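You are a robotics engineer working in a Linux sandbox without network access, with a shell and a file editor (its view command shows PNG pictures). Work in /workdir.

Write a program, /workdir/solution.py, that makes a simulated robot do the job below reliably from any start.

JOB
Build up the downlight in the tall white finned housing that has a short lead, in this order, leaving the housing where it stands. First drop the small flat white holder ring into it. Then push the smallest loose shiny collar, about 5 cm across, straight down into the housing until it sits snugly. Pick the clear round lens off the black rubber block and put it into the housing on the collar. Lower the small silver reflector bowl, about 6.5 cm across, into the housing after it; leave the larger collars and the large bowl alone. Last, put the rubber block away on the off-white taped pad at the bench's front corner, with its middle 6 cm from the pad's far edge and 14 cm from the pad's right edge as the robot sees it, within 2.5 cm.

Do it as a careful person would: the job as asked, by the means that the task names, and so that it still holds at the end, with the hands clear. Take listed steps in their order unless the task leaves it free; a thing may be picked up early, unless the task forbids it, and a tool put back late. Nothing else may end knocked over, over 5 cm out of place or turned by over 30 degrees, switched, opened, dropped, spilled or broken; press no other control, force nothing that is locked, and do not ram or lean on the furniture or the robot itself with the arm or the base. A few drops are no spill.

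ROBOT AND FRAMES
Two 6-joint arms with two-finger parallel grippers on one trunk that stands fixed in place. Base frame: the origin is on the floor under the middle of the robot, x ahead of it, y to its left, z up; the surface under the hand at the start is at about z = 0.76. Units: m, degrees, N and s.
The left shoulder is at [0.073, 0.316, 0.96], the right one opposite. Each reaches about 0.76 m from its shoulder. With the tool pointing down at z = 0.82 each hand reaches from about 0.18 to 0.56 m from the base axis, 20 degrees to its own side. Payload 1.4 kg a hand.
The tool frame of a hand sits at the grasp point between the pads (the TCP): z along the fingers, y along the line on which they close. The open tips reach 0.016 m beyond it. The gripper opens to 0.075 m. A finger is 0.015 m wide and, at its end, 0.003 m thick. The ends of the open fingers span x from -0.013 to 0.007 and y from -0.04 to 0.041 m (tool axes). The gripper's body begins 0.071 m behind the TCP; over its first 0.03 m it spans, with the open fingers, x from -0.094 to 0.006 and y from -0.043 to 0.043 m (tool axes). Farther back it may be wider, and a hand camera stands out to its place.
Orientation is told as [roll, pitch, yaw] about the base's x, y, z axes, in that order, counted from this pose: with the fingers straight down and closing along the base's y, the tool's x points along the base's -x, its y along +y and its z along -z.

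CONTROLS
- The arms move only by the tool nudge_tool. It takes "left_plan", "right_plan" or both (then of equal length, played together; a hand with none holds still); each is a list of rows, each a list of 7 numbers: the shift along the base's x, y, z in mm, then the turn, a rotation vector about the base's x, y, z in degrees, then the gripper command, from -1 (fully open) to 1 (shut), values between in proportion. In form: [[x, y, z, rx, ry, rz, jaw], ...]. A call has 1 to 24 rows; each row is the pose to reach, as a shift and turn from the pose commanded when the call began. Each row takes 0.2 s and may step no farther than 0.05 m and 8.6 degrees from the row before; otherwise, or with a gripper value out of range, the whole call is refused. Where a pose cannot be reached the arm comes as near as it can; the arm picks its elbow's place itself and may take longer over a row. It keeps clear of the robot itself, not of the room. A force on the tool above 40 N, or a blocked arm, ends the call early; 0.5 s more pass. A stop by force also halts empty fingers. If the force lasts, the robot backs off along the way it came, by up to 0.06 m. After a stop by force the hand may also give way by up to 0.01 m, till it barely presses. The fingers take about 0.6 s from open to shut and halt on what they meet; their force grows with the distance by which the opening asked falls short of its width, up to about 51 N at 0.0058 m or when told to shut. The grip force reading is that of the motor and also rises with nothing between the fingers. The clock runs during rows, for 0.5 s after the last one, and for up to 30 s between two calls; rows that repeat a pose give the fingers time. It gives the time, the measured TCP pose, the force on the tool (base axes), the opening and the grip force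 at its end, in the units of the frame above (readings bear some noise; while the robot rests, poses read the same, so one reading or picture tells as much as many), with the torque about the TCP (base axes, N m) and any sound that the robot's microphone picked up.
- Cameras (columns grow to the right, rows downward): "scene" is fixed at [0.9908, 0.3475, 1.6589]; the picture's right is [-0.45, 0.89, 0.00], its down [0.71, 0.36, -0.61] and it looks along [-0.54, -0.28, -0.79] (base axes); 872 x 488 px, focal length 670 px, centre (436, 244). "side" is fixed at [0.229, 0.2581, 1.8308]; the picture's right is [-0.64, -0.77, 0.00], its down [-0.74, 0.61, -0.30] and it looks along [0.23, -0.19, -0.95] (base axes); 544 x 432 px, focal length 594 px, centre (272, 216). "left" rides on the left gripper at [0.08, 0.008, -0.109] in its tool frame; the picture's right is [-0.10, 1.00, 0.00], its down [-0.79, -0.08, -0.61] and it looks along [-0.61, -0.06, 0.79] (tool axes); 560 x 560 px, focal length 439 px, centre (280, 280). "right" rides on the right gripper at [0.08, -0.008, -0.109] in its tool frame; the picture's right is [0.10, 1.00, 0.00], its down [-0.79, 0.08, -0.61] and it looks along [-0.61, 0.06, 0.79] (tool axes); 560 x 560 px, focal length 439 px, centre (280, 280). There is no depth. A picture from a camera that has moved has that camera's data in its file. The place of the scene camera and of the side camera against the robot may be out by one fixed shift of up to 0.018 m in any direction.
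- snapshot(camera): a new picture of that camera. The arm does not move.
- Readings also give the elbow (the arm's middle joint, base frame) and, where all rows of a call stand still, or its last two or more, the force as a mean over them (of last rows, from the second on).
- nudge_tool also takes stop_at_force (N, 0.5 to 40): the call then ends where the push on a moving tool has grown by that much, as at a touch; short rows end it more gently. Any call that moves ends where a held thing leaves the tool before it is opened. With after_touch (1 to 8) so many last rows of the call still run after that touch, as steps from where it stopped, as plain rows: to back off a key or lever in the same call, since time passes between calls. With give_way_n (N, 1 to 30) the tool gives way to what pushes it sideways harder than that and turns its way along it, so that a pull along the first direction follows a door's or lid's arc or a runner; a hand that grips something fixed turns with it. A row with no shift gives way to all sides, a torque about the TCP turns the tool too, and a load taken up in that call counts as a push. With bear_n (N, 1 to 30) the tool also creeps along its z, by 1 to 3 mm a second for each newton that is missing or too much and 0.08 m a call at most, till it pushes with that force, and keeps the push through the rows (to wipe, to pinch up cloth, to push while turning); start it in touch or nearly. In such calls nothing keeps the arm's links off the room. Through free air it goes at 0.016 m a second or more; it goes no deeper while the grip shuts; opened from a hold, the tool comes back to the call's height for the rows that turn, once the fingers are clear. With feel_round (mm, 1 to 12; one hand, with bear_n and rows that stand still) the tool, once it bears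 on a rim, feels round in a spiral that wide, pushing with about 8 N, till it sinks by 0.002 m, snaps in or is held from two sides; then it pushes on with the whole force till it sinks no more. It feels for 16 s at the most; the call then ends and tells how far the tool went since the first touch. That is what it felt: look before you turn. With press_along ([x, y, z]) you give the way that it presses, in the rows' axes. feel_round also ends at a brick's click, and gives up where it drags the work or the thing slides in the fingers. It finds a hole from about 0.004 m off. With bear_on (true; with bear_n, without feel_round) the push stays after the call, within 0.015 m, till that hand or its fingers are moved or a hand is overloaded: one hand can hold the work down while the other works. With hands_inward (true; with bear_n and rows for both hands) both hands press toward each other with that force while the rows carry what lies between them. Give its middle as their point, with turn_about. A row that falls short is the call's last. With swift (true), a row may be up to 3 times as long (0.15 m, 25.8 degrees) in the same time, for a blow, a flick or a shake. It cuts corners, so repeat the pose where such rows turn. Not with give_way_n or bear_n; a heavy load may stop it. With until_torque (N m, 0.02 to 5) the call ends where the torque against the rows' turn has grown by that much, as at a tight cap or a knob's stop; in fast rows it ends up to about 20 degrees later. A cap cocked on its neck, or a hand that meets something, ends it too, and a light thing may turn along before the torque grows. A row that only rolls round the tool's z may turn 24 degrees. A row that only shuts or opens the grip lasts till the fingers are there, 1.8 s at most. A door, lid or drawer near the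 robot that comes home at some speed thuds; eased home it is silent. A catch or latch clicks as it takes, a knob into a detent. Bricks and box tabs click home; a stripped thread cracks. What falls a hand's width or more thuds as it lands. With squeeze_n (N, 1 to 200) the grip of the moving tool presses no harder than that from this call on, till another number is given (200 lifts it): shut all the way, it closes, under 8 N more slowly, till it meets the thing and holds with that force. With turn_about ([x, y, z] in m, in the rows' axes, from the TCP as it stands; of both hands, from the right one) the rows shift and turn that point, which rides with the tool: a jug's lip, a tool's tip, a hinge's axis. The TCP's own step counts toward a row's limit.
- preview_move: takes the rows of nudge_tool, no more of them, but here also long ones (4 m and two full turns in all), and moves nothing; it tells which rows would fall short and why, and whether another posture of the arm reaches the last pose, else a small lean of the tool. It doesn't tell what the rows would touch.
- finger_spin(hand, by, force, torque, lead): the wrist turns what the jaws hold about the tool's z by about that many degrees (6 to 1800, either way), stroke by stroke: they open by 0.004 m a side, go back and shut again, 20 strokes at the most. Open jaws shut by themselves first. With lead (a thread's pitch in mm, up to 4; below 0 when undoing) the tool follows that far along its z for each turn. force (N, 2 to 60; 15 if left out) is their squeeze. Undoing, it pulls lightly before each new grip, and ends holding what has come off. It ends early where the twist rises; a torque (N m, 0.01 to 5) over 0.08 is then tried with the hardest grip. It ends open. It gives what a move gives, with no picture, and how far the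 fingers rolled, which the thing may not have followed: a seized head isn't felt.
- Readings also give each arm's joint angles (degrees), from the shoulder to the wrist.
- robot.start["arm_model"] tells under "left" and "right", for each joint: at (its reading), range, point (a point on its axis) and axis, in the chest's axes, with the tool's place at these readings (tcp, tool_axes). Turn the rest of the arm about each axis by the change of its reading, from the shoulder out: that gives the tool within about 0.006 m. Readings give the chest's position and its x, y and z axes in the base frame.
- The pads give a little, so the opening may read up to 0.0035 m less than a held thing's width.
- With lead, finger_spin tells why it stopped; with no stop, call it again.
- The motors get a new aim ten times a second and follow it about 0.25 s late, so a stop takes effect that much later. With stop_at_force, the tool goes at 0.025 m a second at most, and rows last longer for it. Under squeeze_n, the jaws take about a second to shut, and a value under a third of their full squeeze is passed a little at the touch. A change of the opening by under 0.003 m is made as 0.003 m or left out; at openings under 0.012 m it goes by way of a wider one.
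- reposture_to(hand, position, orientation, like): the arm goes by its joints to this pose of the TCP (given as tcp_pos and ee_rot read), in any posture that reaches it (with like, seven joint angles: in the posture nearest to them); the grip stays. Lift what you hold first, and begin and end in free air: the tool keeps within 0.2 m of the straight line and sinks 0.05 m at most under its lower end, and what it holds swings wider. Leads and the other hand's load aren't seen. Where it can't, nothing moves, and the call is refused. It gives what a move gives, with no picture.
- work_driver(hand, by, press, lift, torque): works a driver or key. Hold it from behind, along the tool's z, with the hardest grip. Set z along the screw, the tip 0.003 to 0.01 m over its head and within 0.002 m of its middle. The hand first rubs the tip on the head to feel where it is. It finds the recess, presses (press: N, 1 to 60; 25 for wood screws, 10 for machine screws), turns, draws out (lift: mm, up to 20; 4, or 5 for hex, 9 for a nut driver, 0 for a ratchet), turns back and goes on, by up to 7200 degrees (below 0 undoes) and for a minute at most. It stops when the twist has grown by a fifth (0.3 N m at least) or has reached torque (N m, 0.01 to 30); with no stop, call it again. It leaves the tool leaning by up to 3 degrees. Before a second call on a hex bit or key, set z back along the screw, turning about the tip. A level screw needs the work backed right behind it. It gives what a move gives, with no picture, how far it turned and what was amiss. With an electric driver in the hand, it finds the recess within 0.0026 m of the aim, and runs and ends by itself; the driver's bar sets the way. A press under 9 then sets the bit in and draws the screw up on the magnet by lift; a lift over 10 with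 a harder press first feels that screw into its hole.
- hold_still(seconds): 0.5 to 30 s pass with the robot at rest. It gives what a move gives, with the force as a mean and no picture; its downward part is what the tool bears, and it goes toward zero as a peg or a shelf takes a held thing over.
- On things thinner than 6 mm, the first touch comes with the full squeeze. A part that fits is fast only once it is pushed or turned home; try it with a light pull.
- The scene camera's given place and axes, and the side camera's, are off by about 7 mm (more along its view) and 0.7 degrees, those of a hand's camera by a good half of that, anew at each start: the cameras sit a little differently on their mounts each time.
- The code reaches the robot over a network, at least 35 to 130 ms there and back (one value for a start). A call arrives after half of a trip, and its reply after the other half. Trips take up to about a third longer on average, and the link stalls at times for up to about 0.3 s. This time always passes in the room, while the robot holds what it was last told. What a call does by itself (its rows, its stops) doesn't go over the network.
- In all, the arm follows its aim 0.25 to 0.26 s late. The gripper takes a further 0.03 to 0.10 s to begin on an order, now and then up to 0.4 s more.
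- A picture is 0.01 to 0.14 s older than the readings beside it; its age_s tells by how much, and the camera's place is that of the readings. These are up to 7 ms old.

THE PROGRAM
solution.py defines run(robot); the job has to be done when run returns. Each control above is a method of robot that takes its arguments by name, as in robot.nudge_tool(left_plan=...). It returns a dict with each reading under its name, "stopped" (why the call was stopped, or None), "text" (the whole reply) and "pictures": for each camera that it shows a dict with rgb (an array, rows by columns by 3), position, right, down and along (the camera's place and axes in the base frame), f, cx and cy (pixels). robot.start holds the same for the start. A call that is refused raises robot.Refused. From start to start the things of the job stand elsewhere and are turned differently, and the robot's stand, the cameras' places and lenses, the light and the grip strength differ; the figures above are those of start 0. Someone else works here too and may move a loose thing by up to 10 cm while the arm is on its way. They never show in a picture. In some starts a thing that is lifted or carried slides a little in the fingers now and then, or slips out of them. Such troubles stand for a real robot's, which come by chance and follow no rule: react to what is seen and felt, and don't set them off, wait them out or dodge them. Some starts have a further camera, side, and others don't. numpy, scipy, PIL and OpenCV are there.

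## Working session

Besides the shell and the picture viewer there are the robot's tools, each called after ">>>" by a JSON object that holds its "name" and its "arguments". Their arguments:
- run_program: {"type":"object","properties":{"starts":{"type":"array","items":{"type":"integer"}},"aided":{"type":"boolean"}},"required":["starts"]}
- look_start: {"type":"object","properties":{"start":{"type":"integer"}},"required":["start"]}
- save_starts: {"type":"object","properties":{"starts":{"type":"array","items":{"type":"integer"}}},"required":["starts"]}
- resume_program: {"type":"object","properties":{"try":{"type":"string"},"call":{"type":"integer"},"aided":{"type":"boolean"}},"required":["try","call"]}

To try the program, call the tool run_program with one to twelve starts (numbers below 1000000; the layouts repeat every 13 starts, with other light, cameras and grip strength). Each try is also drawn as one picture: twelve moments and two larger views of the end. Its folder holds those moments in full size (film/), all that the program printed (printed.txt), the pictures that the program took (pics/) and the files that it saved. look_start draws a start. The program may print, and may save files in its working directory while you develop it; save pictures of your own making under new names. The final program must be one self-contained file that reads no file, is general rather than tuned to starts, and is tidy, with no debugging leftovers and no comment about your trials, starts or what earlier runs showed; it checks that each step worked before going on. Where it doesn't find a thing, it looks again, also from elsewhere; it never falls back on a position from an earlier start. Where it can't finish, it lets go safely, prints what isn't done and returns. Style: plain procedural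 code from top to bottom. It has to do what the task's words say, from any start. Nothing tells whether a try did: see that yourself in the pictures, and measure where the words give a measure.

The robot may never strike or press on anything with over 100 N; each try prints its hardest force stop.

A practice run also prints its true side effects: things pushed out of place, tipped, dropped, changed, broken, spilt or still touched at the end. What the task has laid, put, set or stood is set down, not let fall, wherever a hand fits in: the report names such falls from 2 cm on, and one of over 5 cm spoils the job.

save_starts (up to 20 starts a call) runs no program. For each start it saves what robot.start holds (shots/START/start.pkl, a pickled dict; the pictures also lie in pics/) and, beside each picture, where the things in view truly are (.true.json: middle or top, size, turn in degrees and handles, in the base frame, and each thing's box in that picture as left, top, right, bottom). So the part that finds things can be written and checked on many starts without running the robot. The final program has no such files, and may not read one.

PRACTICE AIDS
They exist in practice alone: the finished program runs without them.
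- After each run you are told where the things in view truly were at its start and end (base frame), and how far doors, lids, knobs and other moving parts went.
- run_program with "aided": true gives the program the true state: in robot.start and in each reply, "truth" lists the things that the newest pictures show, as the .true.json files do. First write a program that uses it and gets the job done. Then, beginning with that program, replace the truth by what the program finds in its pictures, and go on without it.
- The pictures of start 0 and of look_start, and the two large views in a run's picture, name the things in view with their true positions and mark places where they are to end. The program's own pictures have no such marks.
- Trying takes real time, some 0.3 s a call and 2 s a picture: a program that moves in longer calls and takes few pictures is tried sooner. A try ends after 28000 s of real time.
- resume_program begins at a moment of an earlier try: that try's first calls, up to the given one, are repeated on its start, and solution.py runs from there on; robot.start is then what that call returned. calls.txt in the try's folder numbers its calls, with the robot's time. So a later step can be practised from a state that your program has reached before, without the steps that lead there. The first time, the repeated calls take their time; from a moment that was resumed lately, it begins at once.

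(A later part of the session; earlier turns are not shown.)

>>> {"name": "run_program", "arguments": {"starts": [1057,1063,1067,295,304], "aided": true}}

```text
start 1057: the program ran to its end; ended at 435 s after 442 calls; force stops 0; side effects: none; picture: runs/117_start1057/film.png
truly, at the start (base frame, m): holder ring middle [0.552, 0.354, 0.762], turned -3.0 degrees; downlight housing middle [0.626, 0.158, 0.794], turned -125.0 degrees; reflector collar middle [0.41, 0.04, 0.774], turned -90.0 degrees; first housing mouth top [0.626, 0.158, 0.775], turned -117.0 degrees; reflector middle [0.43, 0.24, 0.776], turned -90.0 degrees; rubber block middle [0.39, 0.14, 0.772], turned -90.0 degrees; taped work pad top [0.384, -0.182, 0.762], turned -90.0 degrees; right driver bit middle [0.375, -0.305, 0.917], turned to -0.0 degrees (shut 0.0, open 360.0); right torque collar middle [0.375, -0.305, 0.971], turned to 60.0 degrees (shut 0.0, open 200.0); tape roll middle [0.499, -0.368, 0.786], turned -90.0 degrees; right start lever middle [0.388, -0.326, 1.057], turned to -0.0 degrees (shut 0.0, open 4.0); LED test bulb middle [0.417, -0.501, 0.69], turned 0.0 degrees; electric screwdriver middle [0.376, -0.305, 1.085], turned -60.0 degrees; tissue paper middle [0.314, -0.215, 0.762], its own corners [[0.274, -0.196, 0.762], [0.295, -0.255, 0.762], [0.353, -0.233, 0.762], [0.332, -0.175, 0.762]], 100% lying open; rail light plug middle [0.554, -0.511, 0.701], turned 180.0 degrees; small downlight housing middle [0.541, -0.169, 0.783], turned -90.0 degrees
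truly, at the end (base frame, m): holder ring middle [0.553, 0.286, 0.762], turned -42.0 degrees; downlight housing middle [0.626, 0.158, 0.794], turned -125.0 degrees; reflector collar middle [0.41, 0.04, 0.774], turned -90.0 degrees; first housing mouth top [0.626, 0.158, 0.775], turned -117.0 degrees; reflector middle [0.43, 0.24, 0.776], turned -90.0 degrees; rubber block middle [0.39, 0.14, 0.772], turned -90.0 degrees; taped work pad top [0.384, -0.182, 0.762], turned -90.0 degrees; right driver bit middle [0.375, -0.305, 0.917], turned to -0.0 degrees (shut 0.0, open 360.0); right torque collar middle [0.375, -0.305, 0.971], turned to 60.0 degrees (shut 0.0, open 200.0); lead connector middle [0.568, 0.223, 0.763], turned -155.0 degrees; tape roll middle [0.499, -0.368, 0.786], turned -90.0 degrees; downlight lead middle [0.587, 0.189, 0.764]; right start lever middle [0.388, -0.326, 1.057], turned to -0.0 degrees (shut 0.0, open 4.0); LED test bulb middle [0.417, -0.501, 0.69], turned 0.0 degrees; electric screwdriver middle [0.376, -0.305, 1.085], turned -60.0 degrees; tissue paper middle [0.314, -0.215, 0.762], its own corners [[0.274, -0.196, 0.762], [0.295, -0.255, 0.762], [0.353, -0.233, 0.762], [0.332, -0.175, 0.762]], 100% lying open
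truly, parts that move: right driver bit turns from 0 (shut) to 360 (open) degrees: -0 at the start, -0 to -0 on the way, -0 at the end; right torque collar turns from 0 (shut) to 200 (open) degrees: 60 at the start, 60 to 60 on the way, 60 at the end; right start lever turns from 0 (shut) to 4 (open) degrees: -0 at the start, -0 to -0 on the way, -0 at the end
0 : 0.5 | -2.0 LIFT | -0.9 LIFT | 0.8 | 0.3 | is not | 0.3 MISS | 0.3
2.5 : -1.2 CARRY | -2.4 CARRY | -1.6 | -4.4 LIFT | -2.2 CARRY | -1.5 | -6.7 | -2.1

start 1063: the program ran to its end; ended at 418 s after 444 calls; force stops 0; side effects: none; picture: runs/117_start1063/film.png
truly, at the start (base frame, m): holder ring middle [0.58, 0.275, 0.762], turned 167.0 degrees; downlight housing middle [0.516, 0.05, 0.794], turned 4.0 degrees; reflector collar middle [0.41, -0.01, 0.774], turned -90.0 degrees; first housing mouth top [0.516, 0.05, 0.775], turned 12.0 degrees; lens middle [0.39, 0.09, 0.785], turned -90.0 degrees; reflector middle [0.43, 0.19, 0.776], turned -90.0 degrees; rubber block middle [0.39, 0.09, 0.772], turned -90.0 degrees; taped work pad top [0.384, -0.232, 0.762], turned -90.0 degrees; right torque collar middle [0.375, -0.355, 0.971], turned to 60.0 degrees (shut 0.0, open 200.0); electric screwdriver middle [0.376, -0.355, 1.085], turned -60.0 degrees; right driver bit middle [0.374, -0.355, 0.917], turned to -0.0 degrees (shut 0.0, open 360.0); tissue paper middle [0.314, -0.265, 0.762], its own corners [[0.274, -0.246, 0.762], [0.295, -0.305, 0.762], [0.353, -0.283, 0.762], [0.332, -0.225, 0.762]], 100% lying open; right start lever middle [0.388, -0.376, 1.057], turned to -0.0 degrees (shut 0.0, open 4.0); tissue paper middle [0.36, 0.306, 0.762], its own corners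 [[0.351, 0.303, 0.764], [0.356, 0.297, 0.76], [0.369, 0.308, 0.76], [0.363, 0.315, 0.76]], 100% lying open; large reflector collar middle [0.418, 0.652, 0.78], turned -22.0 degrees; lead connector middle [0.502, -0.036, 0.763], turned -27.0 degrees
truly, at the end (base frame, m): holder ring middle [0.503, 0.19, 0.762], turned 158.0 degrees; downlight housing middle [0.516, 0.05, 0.794], turned 4.0 degrees; reflector collar middle [0.41, -0.01, 0.774], turned -90.0 degrees; first housing mouth top [0.516, 0.05, 0.775], turned 12.0 degrees; lens middle [0.39, 0.09, 0.785], turned -90.0 degrees; reflector middle [0.43, 0.19, 0.776], turned -90.0 degrees; rubber block middle [0.39, 0.09, 0.772], turned -90.0 degrees; taped work pad top [0.384, -0.232, 0.762], turned -90.0 degrees; tissue paper middle [0.36, 0.306, 0.762], its own corners [[0.351, 0.303, 0.764], [0.356, 0.297, 0.76], [0.369, 0.308, 0.76], [0.363, 0.315, 0.76]], 100% lying open; downlight lead middle [0.516, 0.0, 0.764]; electric screwdriver middle [0.376, -0.355, 1.085], turned -60.0 degrees; lead connector middle [0.502, -0.036, 0.763], turned -27.0 degrees; right start lever middle [0.388, -0.376, 1.057], turned to -0.0 degrees (shut 0.0, open 4.0); right torque collar middle [0.375, -0.355, 0.971], turned to 60.0 degrees (shut 0.0, open 200.0); right driver bit middle [0.374, -0.355, 0.917], turned to -0.0 degrees (shut 0.0, open 360.0); tissue paper middle [0.314, -0.265, 0.762], its own corners [[0.274, -0.246, 0.762], [0.295, -0.305, 0.762], [0.353, -0.283, 0.762], [0.332, -0.225, 0.762]], 100% lying open
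truly, parts that move: right torque collar turns from 0 (shut) to 200 (open) degrees: 60 at the start, 60 to 60 on the way, 60 at the end; right driver bit turns from 0 (shut) to 360 (open) degrees: -0 at the start, -0 to -0 on the way, -0 at the end; right start lever turns from 0 (shut) to 4 (open) degrees: -0 at the start, -0 to -0 on the way, -0 at the end
0 : 0.1 | -0.5 CARRY | 0.6 MISS | 1.0 LIFT | 0.9 | 0.3 | -0.2 | 1.3
2.5 : -0.8 | -1.3 | -3.3 | -2.3 | -1.9 CARRY | -2.2 | -2.0 | -3.0

start 1067: the program ran to its end; ended at 469 s after 470 calls; force stops 0; side effects: none; picture: runs/117_start1067/film.png
truly, at the start (base frame, m): holder ring middle [0.569, 0.35, 0.762], turned 107.0 degrees; downlight housing middle [0.547, 0.088, 0.794], turned -76.0 degrees; reflector collar middle [0.36, 0.04, 0.774], turned -90.0 degrees; first housing mouth top [0.547, 0.088, 0.775], turned -68.0 degrees; lens middle [0.34, 0.14, 0.785], turned -90.0 degrees; reflector middle [0.38, 0.24, 0.776], turned -90.0 degrees; rubber block middle [0.34, 0.14, 0.772], turned -90.0 degrees; taped work pad top [0.334, -0.182, 0.762], turned -90.0 degrees; right torque collar middle [0.325, -0.305, 0.971], turned to 60.0 degrees (shut 0.0, open 200.0); electric screwdriver middle [0.326, -0.305, 1.085], turned -60.0 degrees; right driver bit middle [0.324, -0.305, 0.917], turned to -0.0 degrees (shut 0.0, open 360.0); right start lever middle [0.338, -0.326, 1.057], turned to -0.0 degrees (shut 0.0, open 4.0); tissue paper middle [0.264, -0.215, 0.762], its own corners [[0.224, -0.196, 0.762], [0.245, -0.255, 0.762], [0.303, -0.233, 0.762], [0.282, -0.175, 0.762]], 100% lying open; tissue paper middle [0.31, 0.356, 0.762], its own corners [[0.301, 0.353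, 0.764], [0.306, 0.347, 0.76], [0.319, 0.358, 0.76], [0.313, 0.365, 0.76]], 100% lying open; small downlight housing middle [0.491, -0.169, 0.783], turned -90.0 degrees; large reflector collar middle [0.368, 0.702, 0.78], turned -22.0 degrees
truly, at the end (base frame, m): holder ring middle [0.488, 0.289, 0.762], turned 96.0 degrees; downlight housing middle [0.547, 0.088, 0.794], turned -76.0 degrees; reflector collar middle [0.36, 0.04, 0.774], turned -90.0 degrees; first housing mouth top [0.547, 0.088, 0.775], turned -68.0 degrees; lens middle [0.34, 0.14, 0.785], turned -90.0 degrees; reflector middle [0.38, 0.24, 0.776], turned -90.0 degrees; rubber block middle [0.34, 0.14, 0.772], turned -90.0 degrees; taped work pad top [0.334, -0.182, 0.762], turned -90.0 degrees; electric screwdriver middle [0.326, -0.305, 1.085], turned -60.0 degrees; right start lever middle [0.338, -0.326, 1.057], turned to -0.0 degrees (shut 0.0, open 4.0); right torque collar middle [0.325, -0.305, 0.971], turned to 60.0 degrees (shut 0.0, open 200.0); lead connector middle [0.46, 0.086, 0.763], turned -106.0 degrees; downlight lead middle [0.498, 0.078, 0.764]; tissue paper middle [0.31, 0.356, 0.762], its own corners [[0.301, 0.353, 0.764], [0.306, 0.347, 0.76], [0.319, 0.358, 0.76], [0.313, 0.365, 0.76]], 100% lying open; right driver bit middle [0.324, -0.305, 0.917], turned to -0.0 degrees (shut 0.0, open 360.0); tissue paper middle [0.264, -0.215, 0.762], its own corners [[0.224, -0.196, 0.762], [0.245, -0.255, 0.762], [0.303, -0.233, 0.762], [0.282, -0.175, 0.762]], 100% lying open
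truly, parts that move: right torque collar turns from 0 (shut) to 200 (open) degrees: 60 at the start, 60 to 60 on the way, 60 at the end; right driver bit turns from 0 (shut) to 360 (open) degrees: -0 at the start, -0 to -0 on the way, -0 at the end; right start lever turns from 0 (shut) to 4 (open) degrees: -0 at the start, -0 to -0 on the way, -0 at the end
0 : -0.1 CARRY | 0.4 | 0.7 | 0.6 | -1.1 | 1.8 | 0.5 CARRY | 0.7
2.5 : -3.3 CARRY | -3.0 | -2.9 | -1.7 | -1.2 | -1.6 | -4.3 | -3.6 CARRY

start 295: the program ran to its end; ended at 448 s after 479 calls; force stops 0; side effects: none; picture: runs/117_start295/film.png
truly, at the start (base frame, m): holder ring middle [0.62, 0.364, 0.762], turned 21.0 degrees; downlight housing middle [0.62, 0.203, 0.794], turned -34.0 degrees; reflector collar middle [0.41, 0.09, 0.774], turned -90.0 degrees; first housing mouth top [0.62, 0.203, 0.775], turned -26.0 degrees; lens middle [0.39, 0.19, 0.785], turned -90.0 degrees; reflector middle [0.43, 0.29, 0.776], turned -90.0 degrees; rubber block middle [0.39, 0.19, 0.772], turned -90.0 degrees; taped work pad top [0.384, -0.132, 0.762], turned -90.0 degrees; right driver bit middle [0.375, -0.255, 0.917], turned to -0.0 degrees (shut 0.0, open 360.0); right torque collar middle [0.375, -0.255, 0.971], turned to 60.0 degrees (shut 0.0, open 200.0); tape roll middle [0.499, -0.318, 0.786], turned -90.0 degrees; LED test bulb middle [0.417, -0.451, 0.69], turned 0.0 degrees; right start lever middle [0.388, -0.276, 1.057], turned to -0.0 degrees (shut 0.0, open 4.0); rail light plug middle [0.554, -0.461, 0.701], turned 180.0 degrees; electric screwdriver middle [0.376, -0.255, 1.085], turned -60.0 degrees; tissue paper middle [0.314, -0.165, 0.762], its own corners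 [[0.274, -0.146, 0.762], [0.295, -0.205, 0.762], [0.353, -0.183, 0.762], [0.332, -0.125, 0.762]], 100% lying open
truly, at the end (base frame, m): holder ring middle [0.56, 0.328, 0.762], turned 12.0 degrees; downlight housing middle [0.623, 0.198, 0.794], turned -37.0 degrees; reflector collar middle [0.41, 0.09, 0.774], turned -90.0 degrees; first housing mouth top [0.623, 0.198, 0.775], turned -29.0 degrees; lens middle [0.39, 0.19, 0.785], turned -90.0 degrees; reflector middle [0.43, 0.29, 0.776], turned -90.0 degrees; rubber block middle [0.39, 0.19, 0.772], turned -90.0 degrees; taped work pad top [0.384, -0.132, 0.762], turned -90.0 degrees; right driver bit middle [0.375, -0.255, 0.917], turned to -0.0 degrees (shut 0.0, open 360.0); right torque collar middle [0.375, -0.255, 0.971], turned to 60.0 degrees (shut 0.0, open 200.0); tape roll middle [0.499, -0.318, 0.786], turned -90.0 degrees; first housing left screw middle [0.604, 0.212, 0.766], turned to -0.0 degrees (shut 1800.0, open 0.0); LED test bulb middle [0.417, -0.451, 0.69], turned 0.0 degrees; right start lever middle [0.388, -0.276, 1.057], turned to -0.0 degrees (shut 0.0, open 4.0); downlight lead middle [0.591, 0.16, 0.764]; lead connector middle [0.556, 0.142, 0.763], turned -67.0 degrees
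truly, parts that move: right driver bit turns from 0 (shut) to 360 (open) degrees: -0 at the start, -0 to -0 on the way, -0 at the end; right torque collar turns from 0 (shut) to 200 (open) degrees: 60 at the start, 60 to 60 on the way, 60 at the end; right start lever turns from 0 (shut) to 4 (open) degrees: -0 at the start, -0 to -0 on the way, -0 at the end; first housing left screw turns from 1800 (shut) to 0 (open) degrees: -0 at the start, -0 to -0 on the way, -0 at the end
0 : 0.5 | 0.8 | 0.6 CARRY | 0.1 | -0.1 | 1.1 CARRY | 0.2 | 0.8
2.5 : -3.5 | -2.4 | -1.9 | -3.2 | -1.7 | -2.6 CARRY | -1.5 | -1.9

start 304: the program ran to its end; ended at 468 s after 511 calls; force stops 0; side effects: none; picture: runs/117_start304/film.png
truly, at the start (base frame, m): holder ring middle [0.516, 0.435, 0.762], turned -82.0 degrees; downlight housing middle [0.598, 0.131, 0.794], turned -64.0 degrees; reflector collar middle [0.41, 0.09, 0.774], turned -90.0 degrees; first housing mouth top [0.598, 0.131, 0.775], turned -56.0 degrees; lens middle [0.39, 0.19, 0.785], turned -90.0 degrees; reflector middle [0.43, 0.29, 0.776], turned -90.0 degrees; rubber block middle [0.39, 0.19, 0.772], turned -90.0 degrees; taped work pad top [0.384, -0.132, 0.762], turned -90.0 degrees; right torque collar middle [0.375, -0.255, 0.971], turned to 60.0 degrees (shut 0.0, open 200.0); electric screwdriver middle [0.376, -0.255, 1.085], turned -60.0 degrees; right driver bit middle [0.374, -0.255, 0.917], turned to -0.0 degrees (shut 0.0, open 360.0); right start lever middle [0.388, -0.276, 1.057], turned to -0.0 degrees (shut 0.0, open 4.0); tissue paper middle [0.314, -0.165, 0.762], its own corners [[0.274, -0.146, 0.762], [0.295, -0.205, 0.762], [0.353, -0.183, 0.762],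 [0.332, -0.125, 0.762]], 100% lying open; tissue paper middle [0.36, 0.406, 0.762], its own corners [[0.351, 0.403, 0.764], [0.356, 0.397, 0.76], [0.369, 0.408, 0.76], [0.363, 0.415, 0.76]], 100% lying open; small downlight housing middle [0.541, -0.119, 0.783], turned -90.0 degrees; lead connector middle [0.513, 0.111, 0.763], turned -94.0 degrees
truly, at the end (base frame, m): holder ring middle [0.436, 0.444, 0.762], turned -77.0 degrees; downlight housing middle [0.598, 0.131, 0.794], turned -64.0 degrees; reflector collar middle [0.41, 0.09, 0.774], turned -90.0 degrees; first housing mouth top [0.598, 0.131, 0.775], turned -56.0 degrees; lens middle [0.39, 0.19, 0.785], turned -90.0 degrees; reflector middle [0.43, 0.29, 0.776], turned -90.0 degrees; rubber block middle [0.39, 0.19, 0.772], turned -90.0 degrees; taped work pad top [0.384, -0.132, 0.762], turned -90.0 degrees; tissue paper middle [0.36, 0.406, 0.762], its own corners [[0.351, 0.403, 0.764], [0.356, 0.397, 0.76], [0.369, 0.408, 0.76], [0.363, 0.415, 0.76]], 100% lying open; electric screwdriver middle [0.376, -0.255, 1.085], turned -60.0 degrees; right start lever middle [0.388, -0.276, 1.057], turned to -0.0 degrees (shut 0.0, open 4.0); right torque collar middle [0.375, -0.255, 0.971], turned to 60.0 degrees (shut 0.0, open 200.0); large reflector collar middle [0.562, 0.633, 0.78], turned -28.0 degrees; right driver bit middle [0.374, -0.255, 0.917], turned to -0.0 degrees (shut 0.0, open 360.0); large reflector collar middle [0.418, 0.752, 0.78], turned -22.0 degrees; large reflector collar middle [0.588, 0.722, 0.78], turned -42.0 degrees
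truly, parts that move: right torque collar turns from 0 (shut) to 200 (open) degrees: 60 at the start, 60 to 60 on the way, 60 at the end; right driver bit turns from 0 (shut) to 360 (open) degrees: -0 at the start, -0 to -0 on the way, -0 at the end; right start lever turns from 0 (shut) to 4 (open) degrees: -0 at the start, -0 to -0 on the way, -0 at the end
0 : 0.2 | -2.1 | 0.5 | 0.8 | 1.4 | 1.0 | 0.6 | 1.9
2.5 : -2.3 | -2.2 | -1.2 | -1.2 | -2.7 | -3.2 | -2.2 | -2.1
```

```bash
cd /workdir && ls dev | head -200 && wc -l dev/final_v14.py solution.py && cat dev/mk.sh
```

```text
an4.py
an4b.py
an4c.py
an5.py
an6.py
ba.py
base.py
cal.py
core.py
core_old.py
cs.sh
data.py
dbg.py
e1.py
e10.py
e11.py
e12.py
e13.py
e2.py
e3.py
e4.py
e5.py
e6.py
e7.py
e8.py
e9.py
ed.py
final_v11.py
final_v12.py
final_v13.py
final_v14.py
fing.py
full.py
hooks.py
ins.py
kin.py
lg.py
meas.py
mk.sh
p1.py
p1_v10.py
p1_v11.py
p1_v12.py
p1_v13.py
p1_v14.py
p1_v3.py
p1_v4.py
p1_v5.py
p1_v6.py
p1_v7.py
p1_v8.py
p1_v9.py
p2.py
p2_v10.py
p2_v11.py
p2_v12.py
p2_v13.py
p2_v14.py
p2_v2.py
p2_v3.py
p2_v4.py
p2_v5.py
p2_v6.py
p2_v7.py
p2_v8.py
p2_v9.py
p3.py
p3_v1.py
p3_v10.py
p3_v11.py
p3_v12.py
p3_v13.py
p3_v14.py
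p3_v2.py
p3_v3.py
p3_v4.py
p3_v5.py
p3_v6.py
p3_v7.py
p3_v8.py
p3_v9.py
p4.py
p4_v1.py
p4_v10.py
p4_v11.py
p4_v12.py
p4_v13.py
p4_v14.py
p4_v2.py
p4_v3.py
p4_v4.py
p4_v5.py
p4_v6.py
p4_v7.py
p4_v8.py
p4_v9.py
pairs.py
peek.py
rect.py
rz.py
show.py
sm.sh
t1.py
t10.py
t11.py
t12.py
t13.py
t14.py
t15.py
t16.py
t17.py
t18.py
t19.py
t2.py
t20.py
t21.py
t22.py
t23.py
t24.py
t25.py
t26.py
t27.py
t3.py
t30.py
t31.py
t32.py
t33.py
t34.py
t35.py
t36.py
t37.py
t38.py
t39.py
t4.py
t40.py
t43.py
t46.py
t47.py
t48.py
t49.py
t5.py
t50.py
t51.py
t52.py
t53.py
t54.py
t55.py
t56.py
t57.py
t58.py
t6.py
t60.py
t61.py
t62.py
t63.py
t64.py
t65.py
t66.py
t7.py
t8.py
t9.py
tips.py
tr.sh
tri.py
view.py
vis.py
x1.py
x10.py
x11.py
x12.py
x13.py
x14.py
x15.py
x16.py
x17.py
x18.py
x19.py
x2.py
x20.py
x21.py
x22.py
x23.py
x24.py
x3.py
x4.py
x40.py
x41.py
x42.py
x43.py
x44.py
x45.py
x46.py
x47.py
x48.py
x49.py
x5.py
x50.py
x51.py
x52.py
x53.py
  1362 dev/final_v14.py
  1479 solution.py
  2841 total
cd /workdir; cat dev/p1.py dev/p2.py dev/p3.py dev/p4.py > dev/full.py; cat dev/full.py dev/hooks.py "$@" > solution.py; python3 -m py_compile solution.py
```

```bash
cd /workdir && cat dev/p1.py dev/p2.py
```

```text
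"""Builds up the downlight (ring, collar, lens, reflector) and puts the rubber block away on the pad.

The fixed cameras propose where things are; the hand's camera confirms and measures them by fitting their outlines.
A thing's place is the middle of its top. The hand's place is the point between the ends of its fingers.
"""
from contextlib import suppress

import cv2
import numpy as np
from scipy.ndimage import map_coordinates, maximum_filter
from scipy.spatial.transform import Rotation

BENCH = 0.76
TRAVEL = BENCH + 0.115
UP = np.array([0.0, 0.0, 1.0])
FLAT = np.array([1.0, 1.0, 0.0])

# The arm. A rotation is counted from "fingers down, closing along y", like the robot's own readings.
TOOL_DOWN = np.diag([-1.0, 1.0, -1.0])
JOINTS = [0, 1, 3, 4, 5, 6]
TIP = np.array([-0.005, 0.0, -0.016])
TIP_TO_CAMERA = np.array([-0.075, 0.0, 0.125])
FULL_GAP = 0.075
# For each joint: degrees by which it trails its aim, degrees lost when a short move reverses, and N m per degree.
LAG = np.array([0.24, 0.9, 0.33, 0.38, 0.42, 0.28])
PLAY = np.array([0.0, 0.0, 0.0, 0.2, 0.65, 0.0])
STIFFNESS = np.array([1.4, 1.4, 1.4, 0.175, 0.175, 0.175])
LEAST_BEND, MOST_BEND = 24.0, 150.0
REACH = 0.665
# The tilt at which the wedge of the fingers stands symmetric.
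UPRIGHT = 23
# Sections through a finger, in tool axes: z, x of its sloping edge, thickness.
FINGER = np.array([(0.016, 0.001, 0.0025), (-0.006, -0.021, 0.007), (-0.024, -0.039, 0.015), (-0.052, -0.075, 0.029)])

# The things. circles: radius, height from the top, and whether the picture gets lighter outward (1), darker (-1) or either (0).
# underside: the circles that show when it lies the other way up.
# solid: heights and radii of a body that hides parts of the circles.
# looks: weighted cues for the coarse search, each on a band of some radius, height and width.
# grip: depth of the fingertips under the top, opening to go in with, opening to ask for, opening when it holds.
#   The collar and the reflector are held from inside, by spreading the fingers.
# ahead: how far outward of its middle it is gripped, which lets the leaning fingers go deeper into the housing.
# squeeze: the limit on the grip's force. loosen: the opening that lets it go inside the housing.
# seat: how far under the housing's rim the top of the part comes to lie. astray: how far off the middle it may lie there.
# clear: how far over its seat it is centred, so that it doesn't drag the part below along.
THINGS = {
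    "housing": dict(
        height=0.067, radius=0.047, circles=[(0.0461, 0.0, -1), (0.0359, 0.0, 1)],
        looks=[("edge", 0.0461, 0.0, 0.0012, -0.6), ("edge", 0.0359, 0.0, 0.0012, 0.6)]),
    "ring": dict(
        height=0.003, radius=0.019, circles=[(0.019, 0.0, -1), (0.0088, 0.0, 1)], underside=[(0.019, 0.0, -1), (0.0064, 0.0, 1)],
        looks=[("edge", 0.019, 0.0, 0.0009, -0.65), ("edge", 0.0088, 0.0, 0.0009, 0.4), ("busy", 0.03, 0.0, 0.003, -0.4)],
        grip=(0.0045, 0.052, 0.0, 0.0365), squeeze=15, loosen=0.041, seat=0.049, astray=0.007),
    "collar": dict(
        height=0.028, radius=0.0265, circles=[(0.025, -0.0134, 1), (0.0077, 0.0, 0)],
        solid=[(-0.0134, 0.019), (0.0, 0.0105)],
        looks=[("edge", 0.0245, -0.0134, 0.0009, 0.3), ("edge", 0.0077, 0.0, 0.0009, 0.3),
               ("edge", 0.0275, -0.0134, 0.0009, -0.18), ("busy", 0.016, -0.0134, 0.005, 0.68),
               ("busy", 0.038, -0.0134, 0.003, -0.36)],
        grip=(0.0075, 0.03, 0.041, 0.033), ahead=0.0015, squeeze=200, loosen=0.029, seat=0.024, clear=0.009, astray=0.003),
    "lens": dict(
        height=0.003, radius=0.0225, circles=[(0.0211, 0.0, 1), (0.0223, -0.0004, -1), (0.0223, -0.0019, -1)],
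        solid=[(-0.0004, 0.0221)],
        looks=[("edge", 0.0228, 0.0, 0.0009, -1.15), ("busy", 0.008, 0.0, 0.005, -0.25), ("busy", 0.034, 0.0, 0.003, -0.14)],
        grip=(0.004, 0.058, 0.0, 0.0435), ahead=0.0035, squeeze=15, loosen=0.047, seat=0.021),
    "reflector": dict(
        height=0.025, radius=0.035, circles=[(0.0322, -0.0219, 1), (0.0343, -0.0223, -1), (0.0213, 0.0, 0), (0.0235, 0.0, 0)],
        solid=[(-0.02, 0.0305), (-0.01, 0.0285), (0.0, 0.0225)],
        looks=[("edge", 0.0345, -0.0221, 0.0009, -0.26), ("edge", 0.0213, 0.0, 0.0009, 0.6),
               ("edge", 0.031, -0.0221, 0.0009, 0.48), ("busy", 0.046, -0.0221, 0.003, -0.14)],
        grip=(0.0115, 0.02, 0.041, 0.0298), squeeze=200, loosen=0.02, seat=0.007),
    "block": dict(
        height=0.024, radius=0.034,
        looks=[("dark", 0.008, -0.012, 0.007, 1.3), ("dark", 0.056, -0.012, 0.005, -1.3),
               ("busy", 0.06, -0.012, 0.005, -0.7)],
        grip=(0.013, 0.052, 0.0, 0.0286), squeeze=15),
}
PARTS = ["ring", "collar", "lens", "reflector"]
BLOCK = np.array([0.06, 0.03, 0.024])
# Two thin posts stand on the collar. Spread between them, the fingers are slim enough to take it down to its seat.
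POSTS_APART, POST_RADIUS = 0.0464, 0.00175
CONE_PLAY = 0.0025
MOUTH = 0.0358
# Nearer than this to the housing's axis, a thing is hard to see and to reach past the rim.
BESIDE = 0.1
PAD = np.array([0.26, 0.31])
PAD_TOP = BENCH + 0.002
FROM_PAD_EDGES = np.array([-0.06, 0.14, 0.0])

TRIES = 10
# The reflector enters the mouth with its near edge lowered by DIP degrees. Each try lowers a slightly different point of it.
DIP = 12
SWERVES = (0, 18, -18, 9, -9, 18)
SWINGS = (0, 20, -20, 40, -40, 65, -65, 90, -90)
PUSHES = (5, 11, 17)
WORK_AREA = np.array([0.2, -0.42]), np.array([0.8, 0.7])
# Where the hand looks next when a thing isn't found: bearing from its shoulder toward the other arm, and distance.
OUTLOOKS = [None, (-15, 0.5), (15, 0.55), (35, 0.55), (30, 0.38), (-5, 0.38), (-40, 0.45), (0, 0.66), (25, 0.66)]


# ---------------------------------------------------------------- geometry

def turn(vector):
    return cv2.Rodrigues(np.radians(np.array(vector, float)))[0]


def turn_between(a, b):
    return Rotation.from_matrix(b @ a.T).as_rotvec(degrees=True)


def turn_onto(a, b):
    """The shortest turn from one direction to another."""
    axis = np.cross(a, b)
    return axis / (np.linalg.norm(axis) + 1e-12) * np.degrees(np.arctan2(np.linalg.norm(axis), a @ b))


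def attitude(yaw, tilt):
    """The hand turned by yaw, its fingers pointing outward by tilt."""
    return turn([0, 0, yaw]) @ turn([0, -tilt, 0])


def slant(rotation):
    """The way up the middle of the fingers' wedge, for each metre of height."""
    wedge = rotation @ attitude(0, -UPRIGHT) @ UP
    return wedge / wedge[2]


def level_distance(a, b):
    return float(np.hypot(a[0] - b[0], a[1] - b[1]))


def clipped(vector, length):
    return vector * min(1.0, length / (np.linalg.norm(vector) + 1e-9))


def ring_of(count):
    angles = np.arange(count) * 2 * np.pi / count
    return np.stack([np.cos(angles), np.sin(angles), 0 * angles], 1)


def box(*sides):
    return np.stack(np.meshgrid(*sides), -1).reshape(-1, 3)


def finger_corners(sections, gap, side):
    return np.array([(x, side * (gap / 2 + y), z) for z, sloping, thick in sections
                     for x in (sloping, 0.007) for y in (0, thick)])


def hand_points(gap, rotation):
    """Points on the fingers, the gripper's body and the camera, measured from the fingertips."""
    depths = np.arange(0.016, -0.052, -0.001)
    sections = np.stack([np.interp(-depths, -FINGER[:, 0], column) for column in FINGER.T], 1)
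    body = box(np.linspace(-0.094, 0.01, 6), np.linspace(-0.075, 0.075, 9), [-0.068])
    camera = box(np.linspace(0.055, 0.11, 4), np.linspace(-0.035, 0.035, 5), [-0.093, -0.125])
    points = np.vstack([finger_corners(sections, gap, -1), finger_corners(sections, gap, 1), body, camera])
    return (points @ TOOL_DOWN - TIP) @ rotation.T


def room_beside(points, name, top):
    """How far the points keep from the side or the top of a standing thing."""
    return np.maximum(np.hypot(*(points - top).T[:2]) - THINGS[name]["radius"], points[:, 2] - top[2] - 0.008).min()


# ---------------------------------------------------------------- the arms

def new_arm(robot, side):
    """lean: how the hand truly stands against its reading. mount: where its camera truly sits."""
    arm = dict(robot=robot, side=side, model=robot.start["arm_model"][side], reply=robot.start,
               chest=np.array(robot.start["chest position"]), lean=np.eye(3), mount=np.zeros(3), calibrated=False,
               lag=np.array([LAG, LAG]), way=np.zeros(6), most_bend=MOST_BEND, load=None)
    view, (position, rotation) = as_view(robot.start["pictures"][side]), read_pose(arm)
    arm.update(shoulder=arm["chest"] + arm["model"]["point"][0], aim=joint_angles(arm),
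               camera=(view["axes"] @ (position - view["position"]), view["axes"] @ rotation))
    return arm


def reading(arm, name):
    return np.array(arm["reply"][arm["side"] + "_" + name], float)


def read_pose(arm):
    return reading(arm, "tcp_pos"), Rotation.from_euler("xyz", reading(arm, "ee_rot"), degrees=True).as_matrix()


def tip_pose(arm):
    position, rotation = read_pose(arm)
    rotation = arm["lean"] @ rotation
    return position + rotation @ TIP, rotation


def bearing(arm, point):
    return np.degrees(np.arctan2(point[1] - arm["shoulder"][1], point[0] - arm["shoulder"][0]))


def forward(arm, angles):
    """The TCP's position and rotation at these joint angles, and the Jacobian."""
    model = arm["model"]
    rotation, shift, axes, points = np.eye(3), arm["chest"], [], []
    for angle, j in zip(angles, JOINTS):
        axis, point = np.array(model["axis"][j]) / np.linalg.norm(model["axis"][j]), np.array(model["point"][j])
        axes.append(rotation @ axis)
        points.append(rotation @ point + shift)
        rotation = rotation @ turn(axis * (angle - model["at"][j]))
        shift = points[-1] - rotation @ point
    position = rotation @ model["tcp"] + shift
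    jacobian = np.vstack([np.cross(axes, position - np.array(points)).T, np.array(axes).T])
    return position, rotation @ np.array(model["tool_axes"]).T @ TOOL_DOWN, jacobian


def least_bend(arm, tip):
    """The elbow is kept from straightening. A hand that leans inward reaches farther than it reads, and needs more bend."""
    inward = arm["lean"] @ UP @ turn([0, 0, bearing(arm, tip)])[:, 0]
    return 2 * np.degrees(np.arccos(np.cos(np.radians(LEAST_BEND / 2)) - 0.5 * max(inward, 0)))


def inverse(arm, tip, rotation):
    """The joint angles that come nearest to a pose of the fingertips, and whether they reach it."""
    position, rotation = tip - rotation @ TIP, arm["lean"].T @ rotation
    limits = np.array(arm["model"]["range"])[JOINTS] + [2.0, -2.0]
    limits[2] = least_bend(arm, tip), arm["most_bend"]
    angles = np.array([bearing(arm, tip) * (1 if arm["side"] == "right" else -1), 40, 70, 50, 90, 0])
    for _ in range(30):
        at, facing, jacobian = forward(arm, angles)
        error = np.r_[position - at, 0.05 * np.radians(turn_between(facing, rotation))]
        jacobian[3:] *= 0.05
        free = np.ones(6, bool)
        for _ in range(2):
            step = np.zeros(6)
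            step[free] = np.degrees(np.linalg.lstsq(jacobian[:, free], error, rcond=1e-4)[0])
            free &= ~((angles <= limits[:, 0]) & (step < 0) | (angles >= limits[:, 1]) & (step > 0))
        if np.abs(step).max() < 0.002:
            break
        angles = np.clip(angles + step * min(1.0, 25 / np.abs(step).max()), *limits.T)
    return angles, np.linalg.norm(error) < 5e-5


def joint_angles(arm):
    """The joint readings, refined by the finer reading of the pose."""
    rounded = reading(arm, "joint angles")[JOINTS]
    at, facing, jacobian = forward(arm, rounded)
    position, rotation = read_pose(arm)
    error = np.r_[(position - at) / 1e-4, np.radians(turn_between(facing, rotation)) / 6e-4]
    jacobian = np.radians(jacobian) / np.repeat([1e-4, 6e-4], 3)[:, None]
    return rounded + np.linalg.solve(jacobian.T @ jacobian + np.eye(6) / 0.04 ** 2, jacobian.T @ error)


def drive(arm, aim):
    """Sets the joints' aims. A move that is stopped, by a knock or by a thing slipping out, raises RuntimeError."""
    position, rotation, _ = forward(arm, aim)
    try:
        arm["reply"] = arm["robot"].reposture_to(
            hand=arm["side"], position=position.tolist(), like=np.insert(aim, 2, 0.0).tolist(),
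            orientation=Rotation.from_matrix(rotation).as_euler("xyz", degrees=True).tolist())
    except arm["robot"].Refused:
        if aim[2] > 135:
            # The folded arm comes too near to the robot itself.
            arm["most_bend"] = aim[2] - 4
        raise
    arm["aim"] = joint_angles(arm) if arm["reply"]["stopped"] else aim
    if arm["reply"]["stopped"]:
        raise RuntimeError(arm["reply"]["stopped"])


def shift_joints(arm, change, fine=False):
    """Turns the joints, aiming each beyond its goal by the lag that its friction has shown so far.

    In a fine move the wrist's joints, which follow closely, just have their aims shifted.
    """
    angles = joint_angles(arm)
    way = np.sign(change) * (np.abs(change) > 0.03)
    entry = (way > 0).astype(int), np.arange(6)
    scale = np.array([1, level_distance(forward(arm, angles + change)[0], arm["shoulder"]) / 0.5, 1, 1, 1, 1])
    aim = np.where(fine & (PLAY > 0), arm["aim"] + change + PLAY * (way - arm["way"]) / 2,
                   angles + change + way * arm["lag"][entry] * scale)
    drive(arm, np.where(way == 0, arm["aim"], aim))
    shown = (arm["aim"] - joint_angles(arm)) * way / scale
    moved = ((joint_angles(arm) - angles) * way > 0.3) & (shown < LAG + 0.55)
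    arm["lag"][entry] += 0.25 * moved * (np.maximum(shown, 0) - arm["lag"][entry])
    arm["way"] = np.where(way == 0, arm["way"], way)


def move(arm, tip, rotation):
    shift_joints(arm, inverse(arm, tip, rotation)[0] - joint_angles(arm))


def relax(arm):
    """Takes off any push by aiming the joints at where they are."""
    drive(arm, joint_angles(arm))
    arm["way"] = np.zeros(6)


def levers(arm):
    """How far the fingertips go for a radian of each joint."""
    position, _, jacobian = forward(arm, joint_angles(arm))
    return jacobian[:3] + np.cross(jacobian[3:].T, tip_pose(arm)[0] - position).T


def trim(arm, miss):
    """A short move by the wrist alone. The shoulder joins in only where the height is to change."""
    lever, joints, change = levers(arm), [3, 4, 1] if miss[2] else [3, 4], np.zeros(6)
    change[joints] = np.linalg.solve(lever[:len(joints), joints], miss[:len(joints)])
    change *= np.abs(change) * np.linalg.norm(lever, axis=0) > 0.0004
    height = tip_pose(arm)[0][2]
    shift_joints(arm, np.degrees(change), fine=True)
    if miss[2] > 0.002 and tip_pose(arm)[0][2] - height < 0.3 * miss[2]:
        arm["lag"][0, 1] += 0.2


def settle(arm, tip, within, tries=4):
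    """Trims the fingertips' place. Returns how far they stay above it, as they do when something bears them."""
    for _ in range(tries):
        miss = tip - tip_pose(arm)[0]
        miss[2] *= abs(miss[2]) > 0.002
        if np.linalg.norm(miss) < within:
            break
        trim(arm, miss)
    return tip_pose(arm)[0][2] - tip[2]


def touch_down(arm, lowest):
    """Goes down in short steps till the hand is borne or has reached the lowest height, and takes the push off."""
    stalls = 0
    while stalls < 2 and tip_pose(arm)[0][2] > lowest:
        height = tip_pose(arm)[0][2]
        trim(arm, -(0.003 + 0.0015 * stalls) * UP)
        stalls = stalls + 1 if height - tip_pose(arm)[0][2] < 0.001 else 0
    if stalls:
        relax(arm)


def push_down(arm, force):
    """Aims the soft joints so that their torques add up to a push straight down at the fingertips."""
    torques = -force * levers(arm)[2]
    drive(arm, joint_angles(arm) + torques / STIFFNESS + np.sign(torques) * np.minimum(LAG, np.abs(torques)))


def rise(arm, height=TRAVEL):
    tip, rotation = tip_pose(arm)
    if tip[2] < height - 0.008:
        move(arm, tip * FLAT + height * UP, rotation)


def travel(arm, tip, rotation, height=TRAVEL):
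    """Goes to a pose by way of a height that clears everything on the way."""
    rise(arm, height)
    start, facing = tip_pose(arm)
    end, swing = tip * FLAT + max(tip[2], height) * UP, turn_between(facing, rotation)
    legs = int(max(np.linalg.norm(end - start) / (0.08 if arm["load"] else 0.16), np.linalg.norm(swing) / 60)) + 1
    for share in np.arange(1, legs) / legs:
        angles, reached = inverse(arm, start + share * (end - start), turn(share * swing) @ facing)
        if reached or arm["load"]:
            with suppress(arm["robot"].Refused):
                shift_joints(arm, angles - joint_angles(arm))
    move(arm, end, rotation)
    if tip[2] < height:
        move(arm, tip, rotation)


def rest(arm, shoulder):
    """Folds the arm up over its shoulder, clear of the work and of the cameras' view of it."""
    rise(arm, TRAVEL + 0.03)
    start, end = joint_angles(arm), np.array([shoulder, -28, 100, 85, 90, 0])
    for share in (0.5, 1.0):
        with suppress(arm["robot"].Refused):
            drive(arm, start + share * (end - start))


def set_gap(arm, gap, **options):
    jaw = float(np.clip(1 - 2 * gap / FULL_GAP, -1, 1))
    arm["reply"] = arm["robot"].nudge_tool(**{arm["side"] + "_plan": [[0] * 6 + [jaw]] * 4}, **options)


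def least_tilt(arm, point, least=UPRIGHT):
    """How far the fingers must point outward to work at a point."""
    yaw = bearing(arm, point)
    beyond = point + turn([0, 0, yaw]) @ [0.004, 0, 0.04]
    for tilt in range(least, 48, 2):
        angles, reached = inverse(arm, beyond, attitude(yaw, tilt))
        if reached or angles[2] > 120:
            return tilt
    return 48


def look_at(arm, point, into=False):
    """Brings a point into the hand camera's view, beside any load; into rolls the camera round to look down a bore."""
    roll, sight = (108, [0.001, 0.067, -0.073]) if into else (0, [0.03, -0.085, -0.11] if arm["load"] else [0.03, 0.0, -0.15])
    for tilt in range(12 if into else 0, 50, 3):
        rotation = attitude(bearing(arm, point), tilt) @ turn([0, 0, roll])
        angles, reached = inverse(arm, point - rotation @ sight, rotation)
        if reached and (into or angles[2] > 55):
            break
    travel(arm, point - rotation @ sight, rotation)
```

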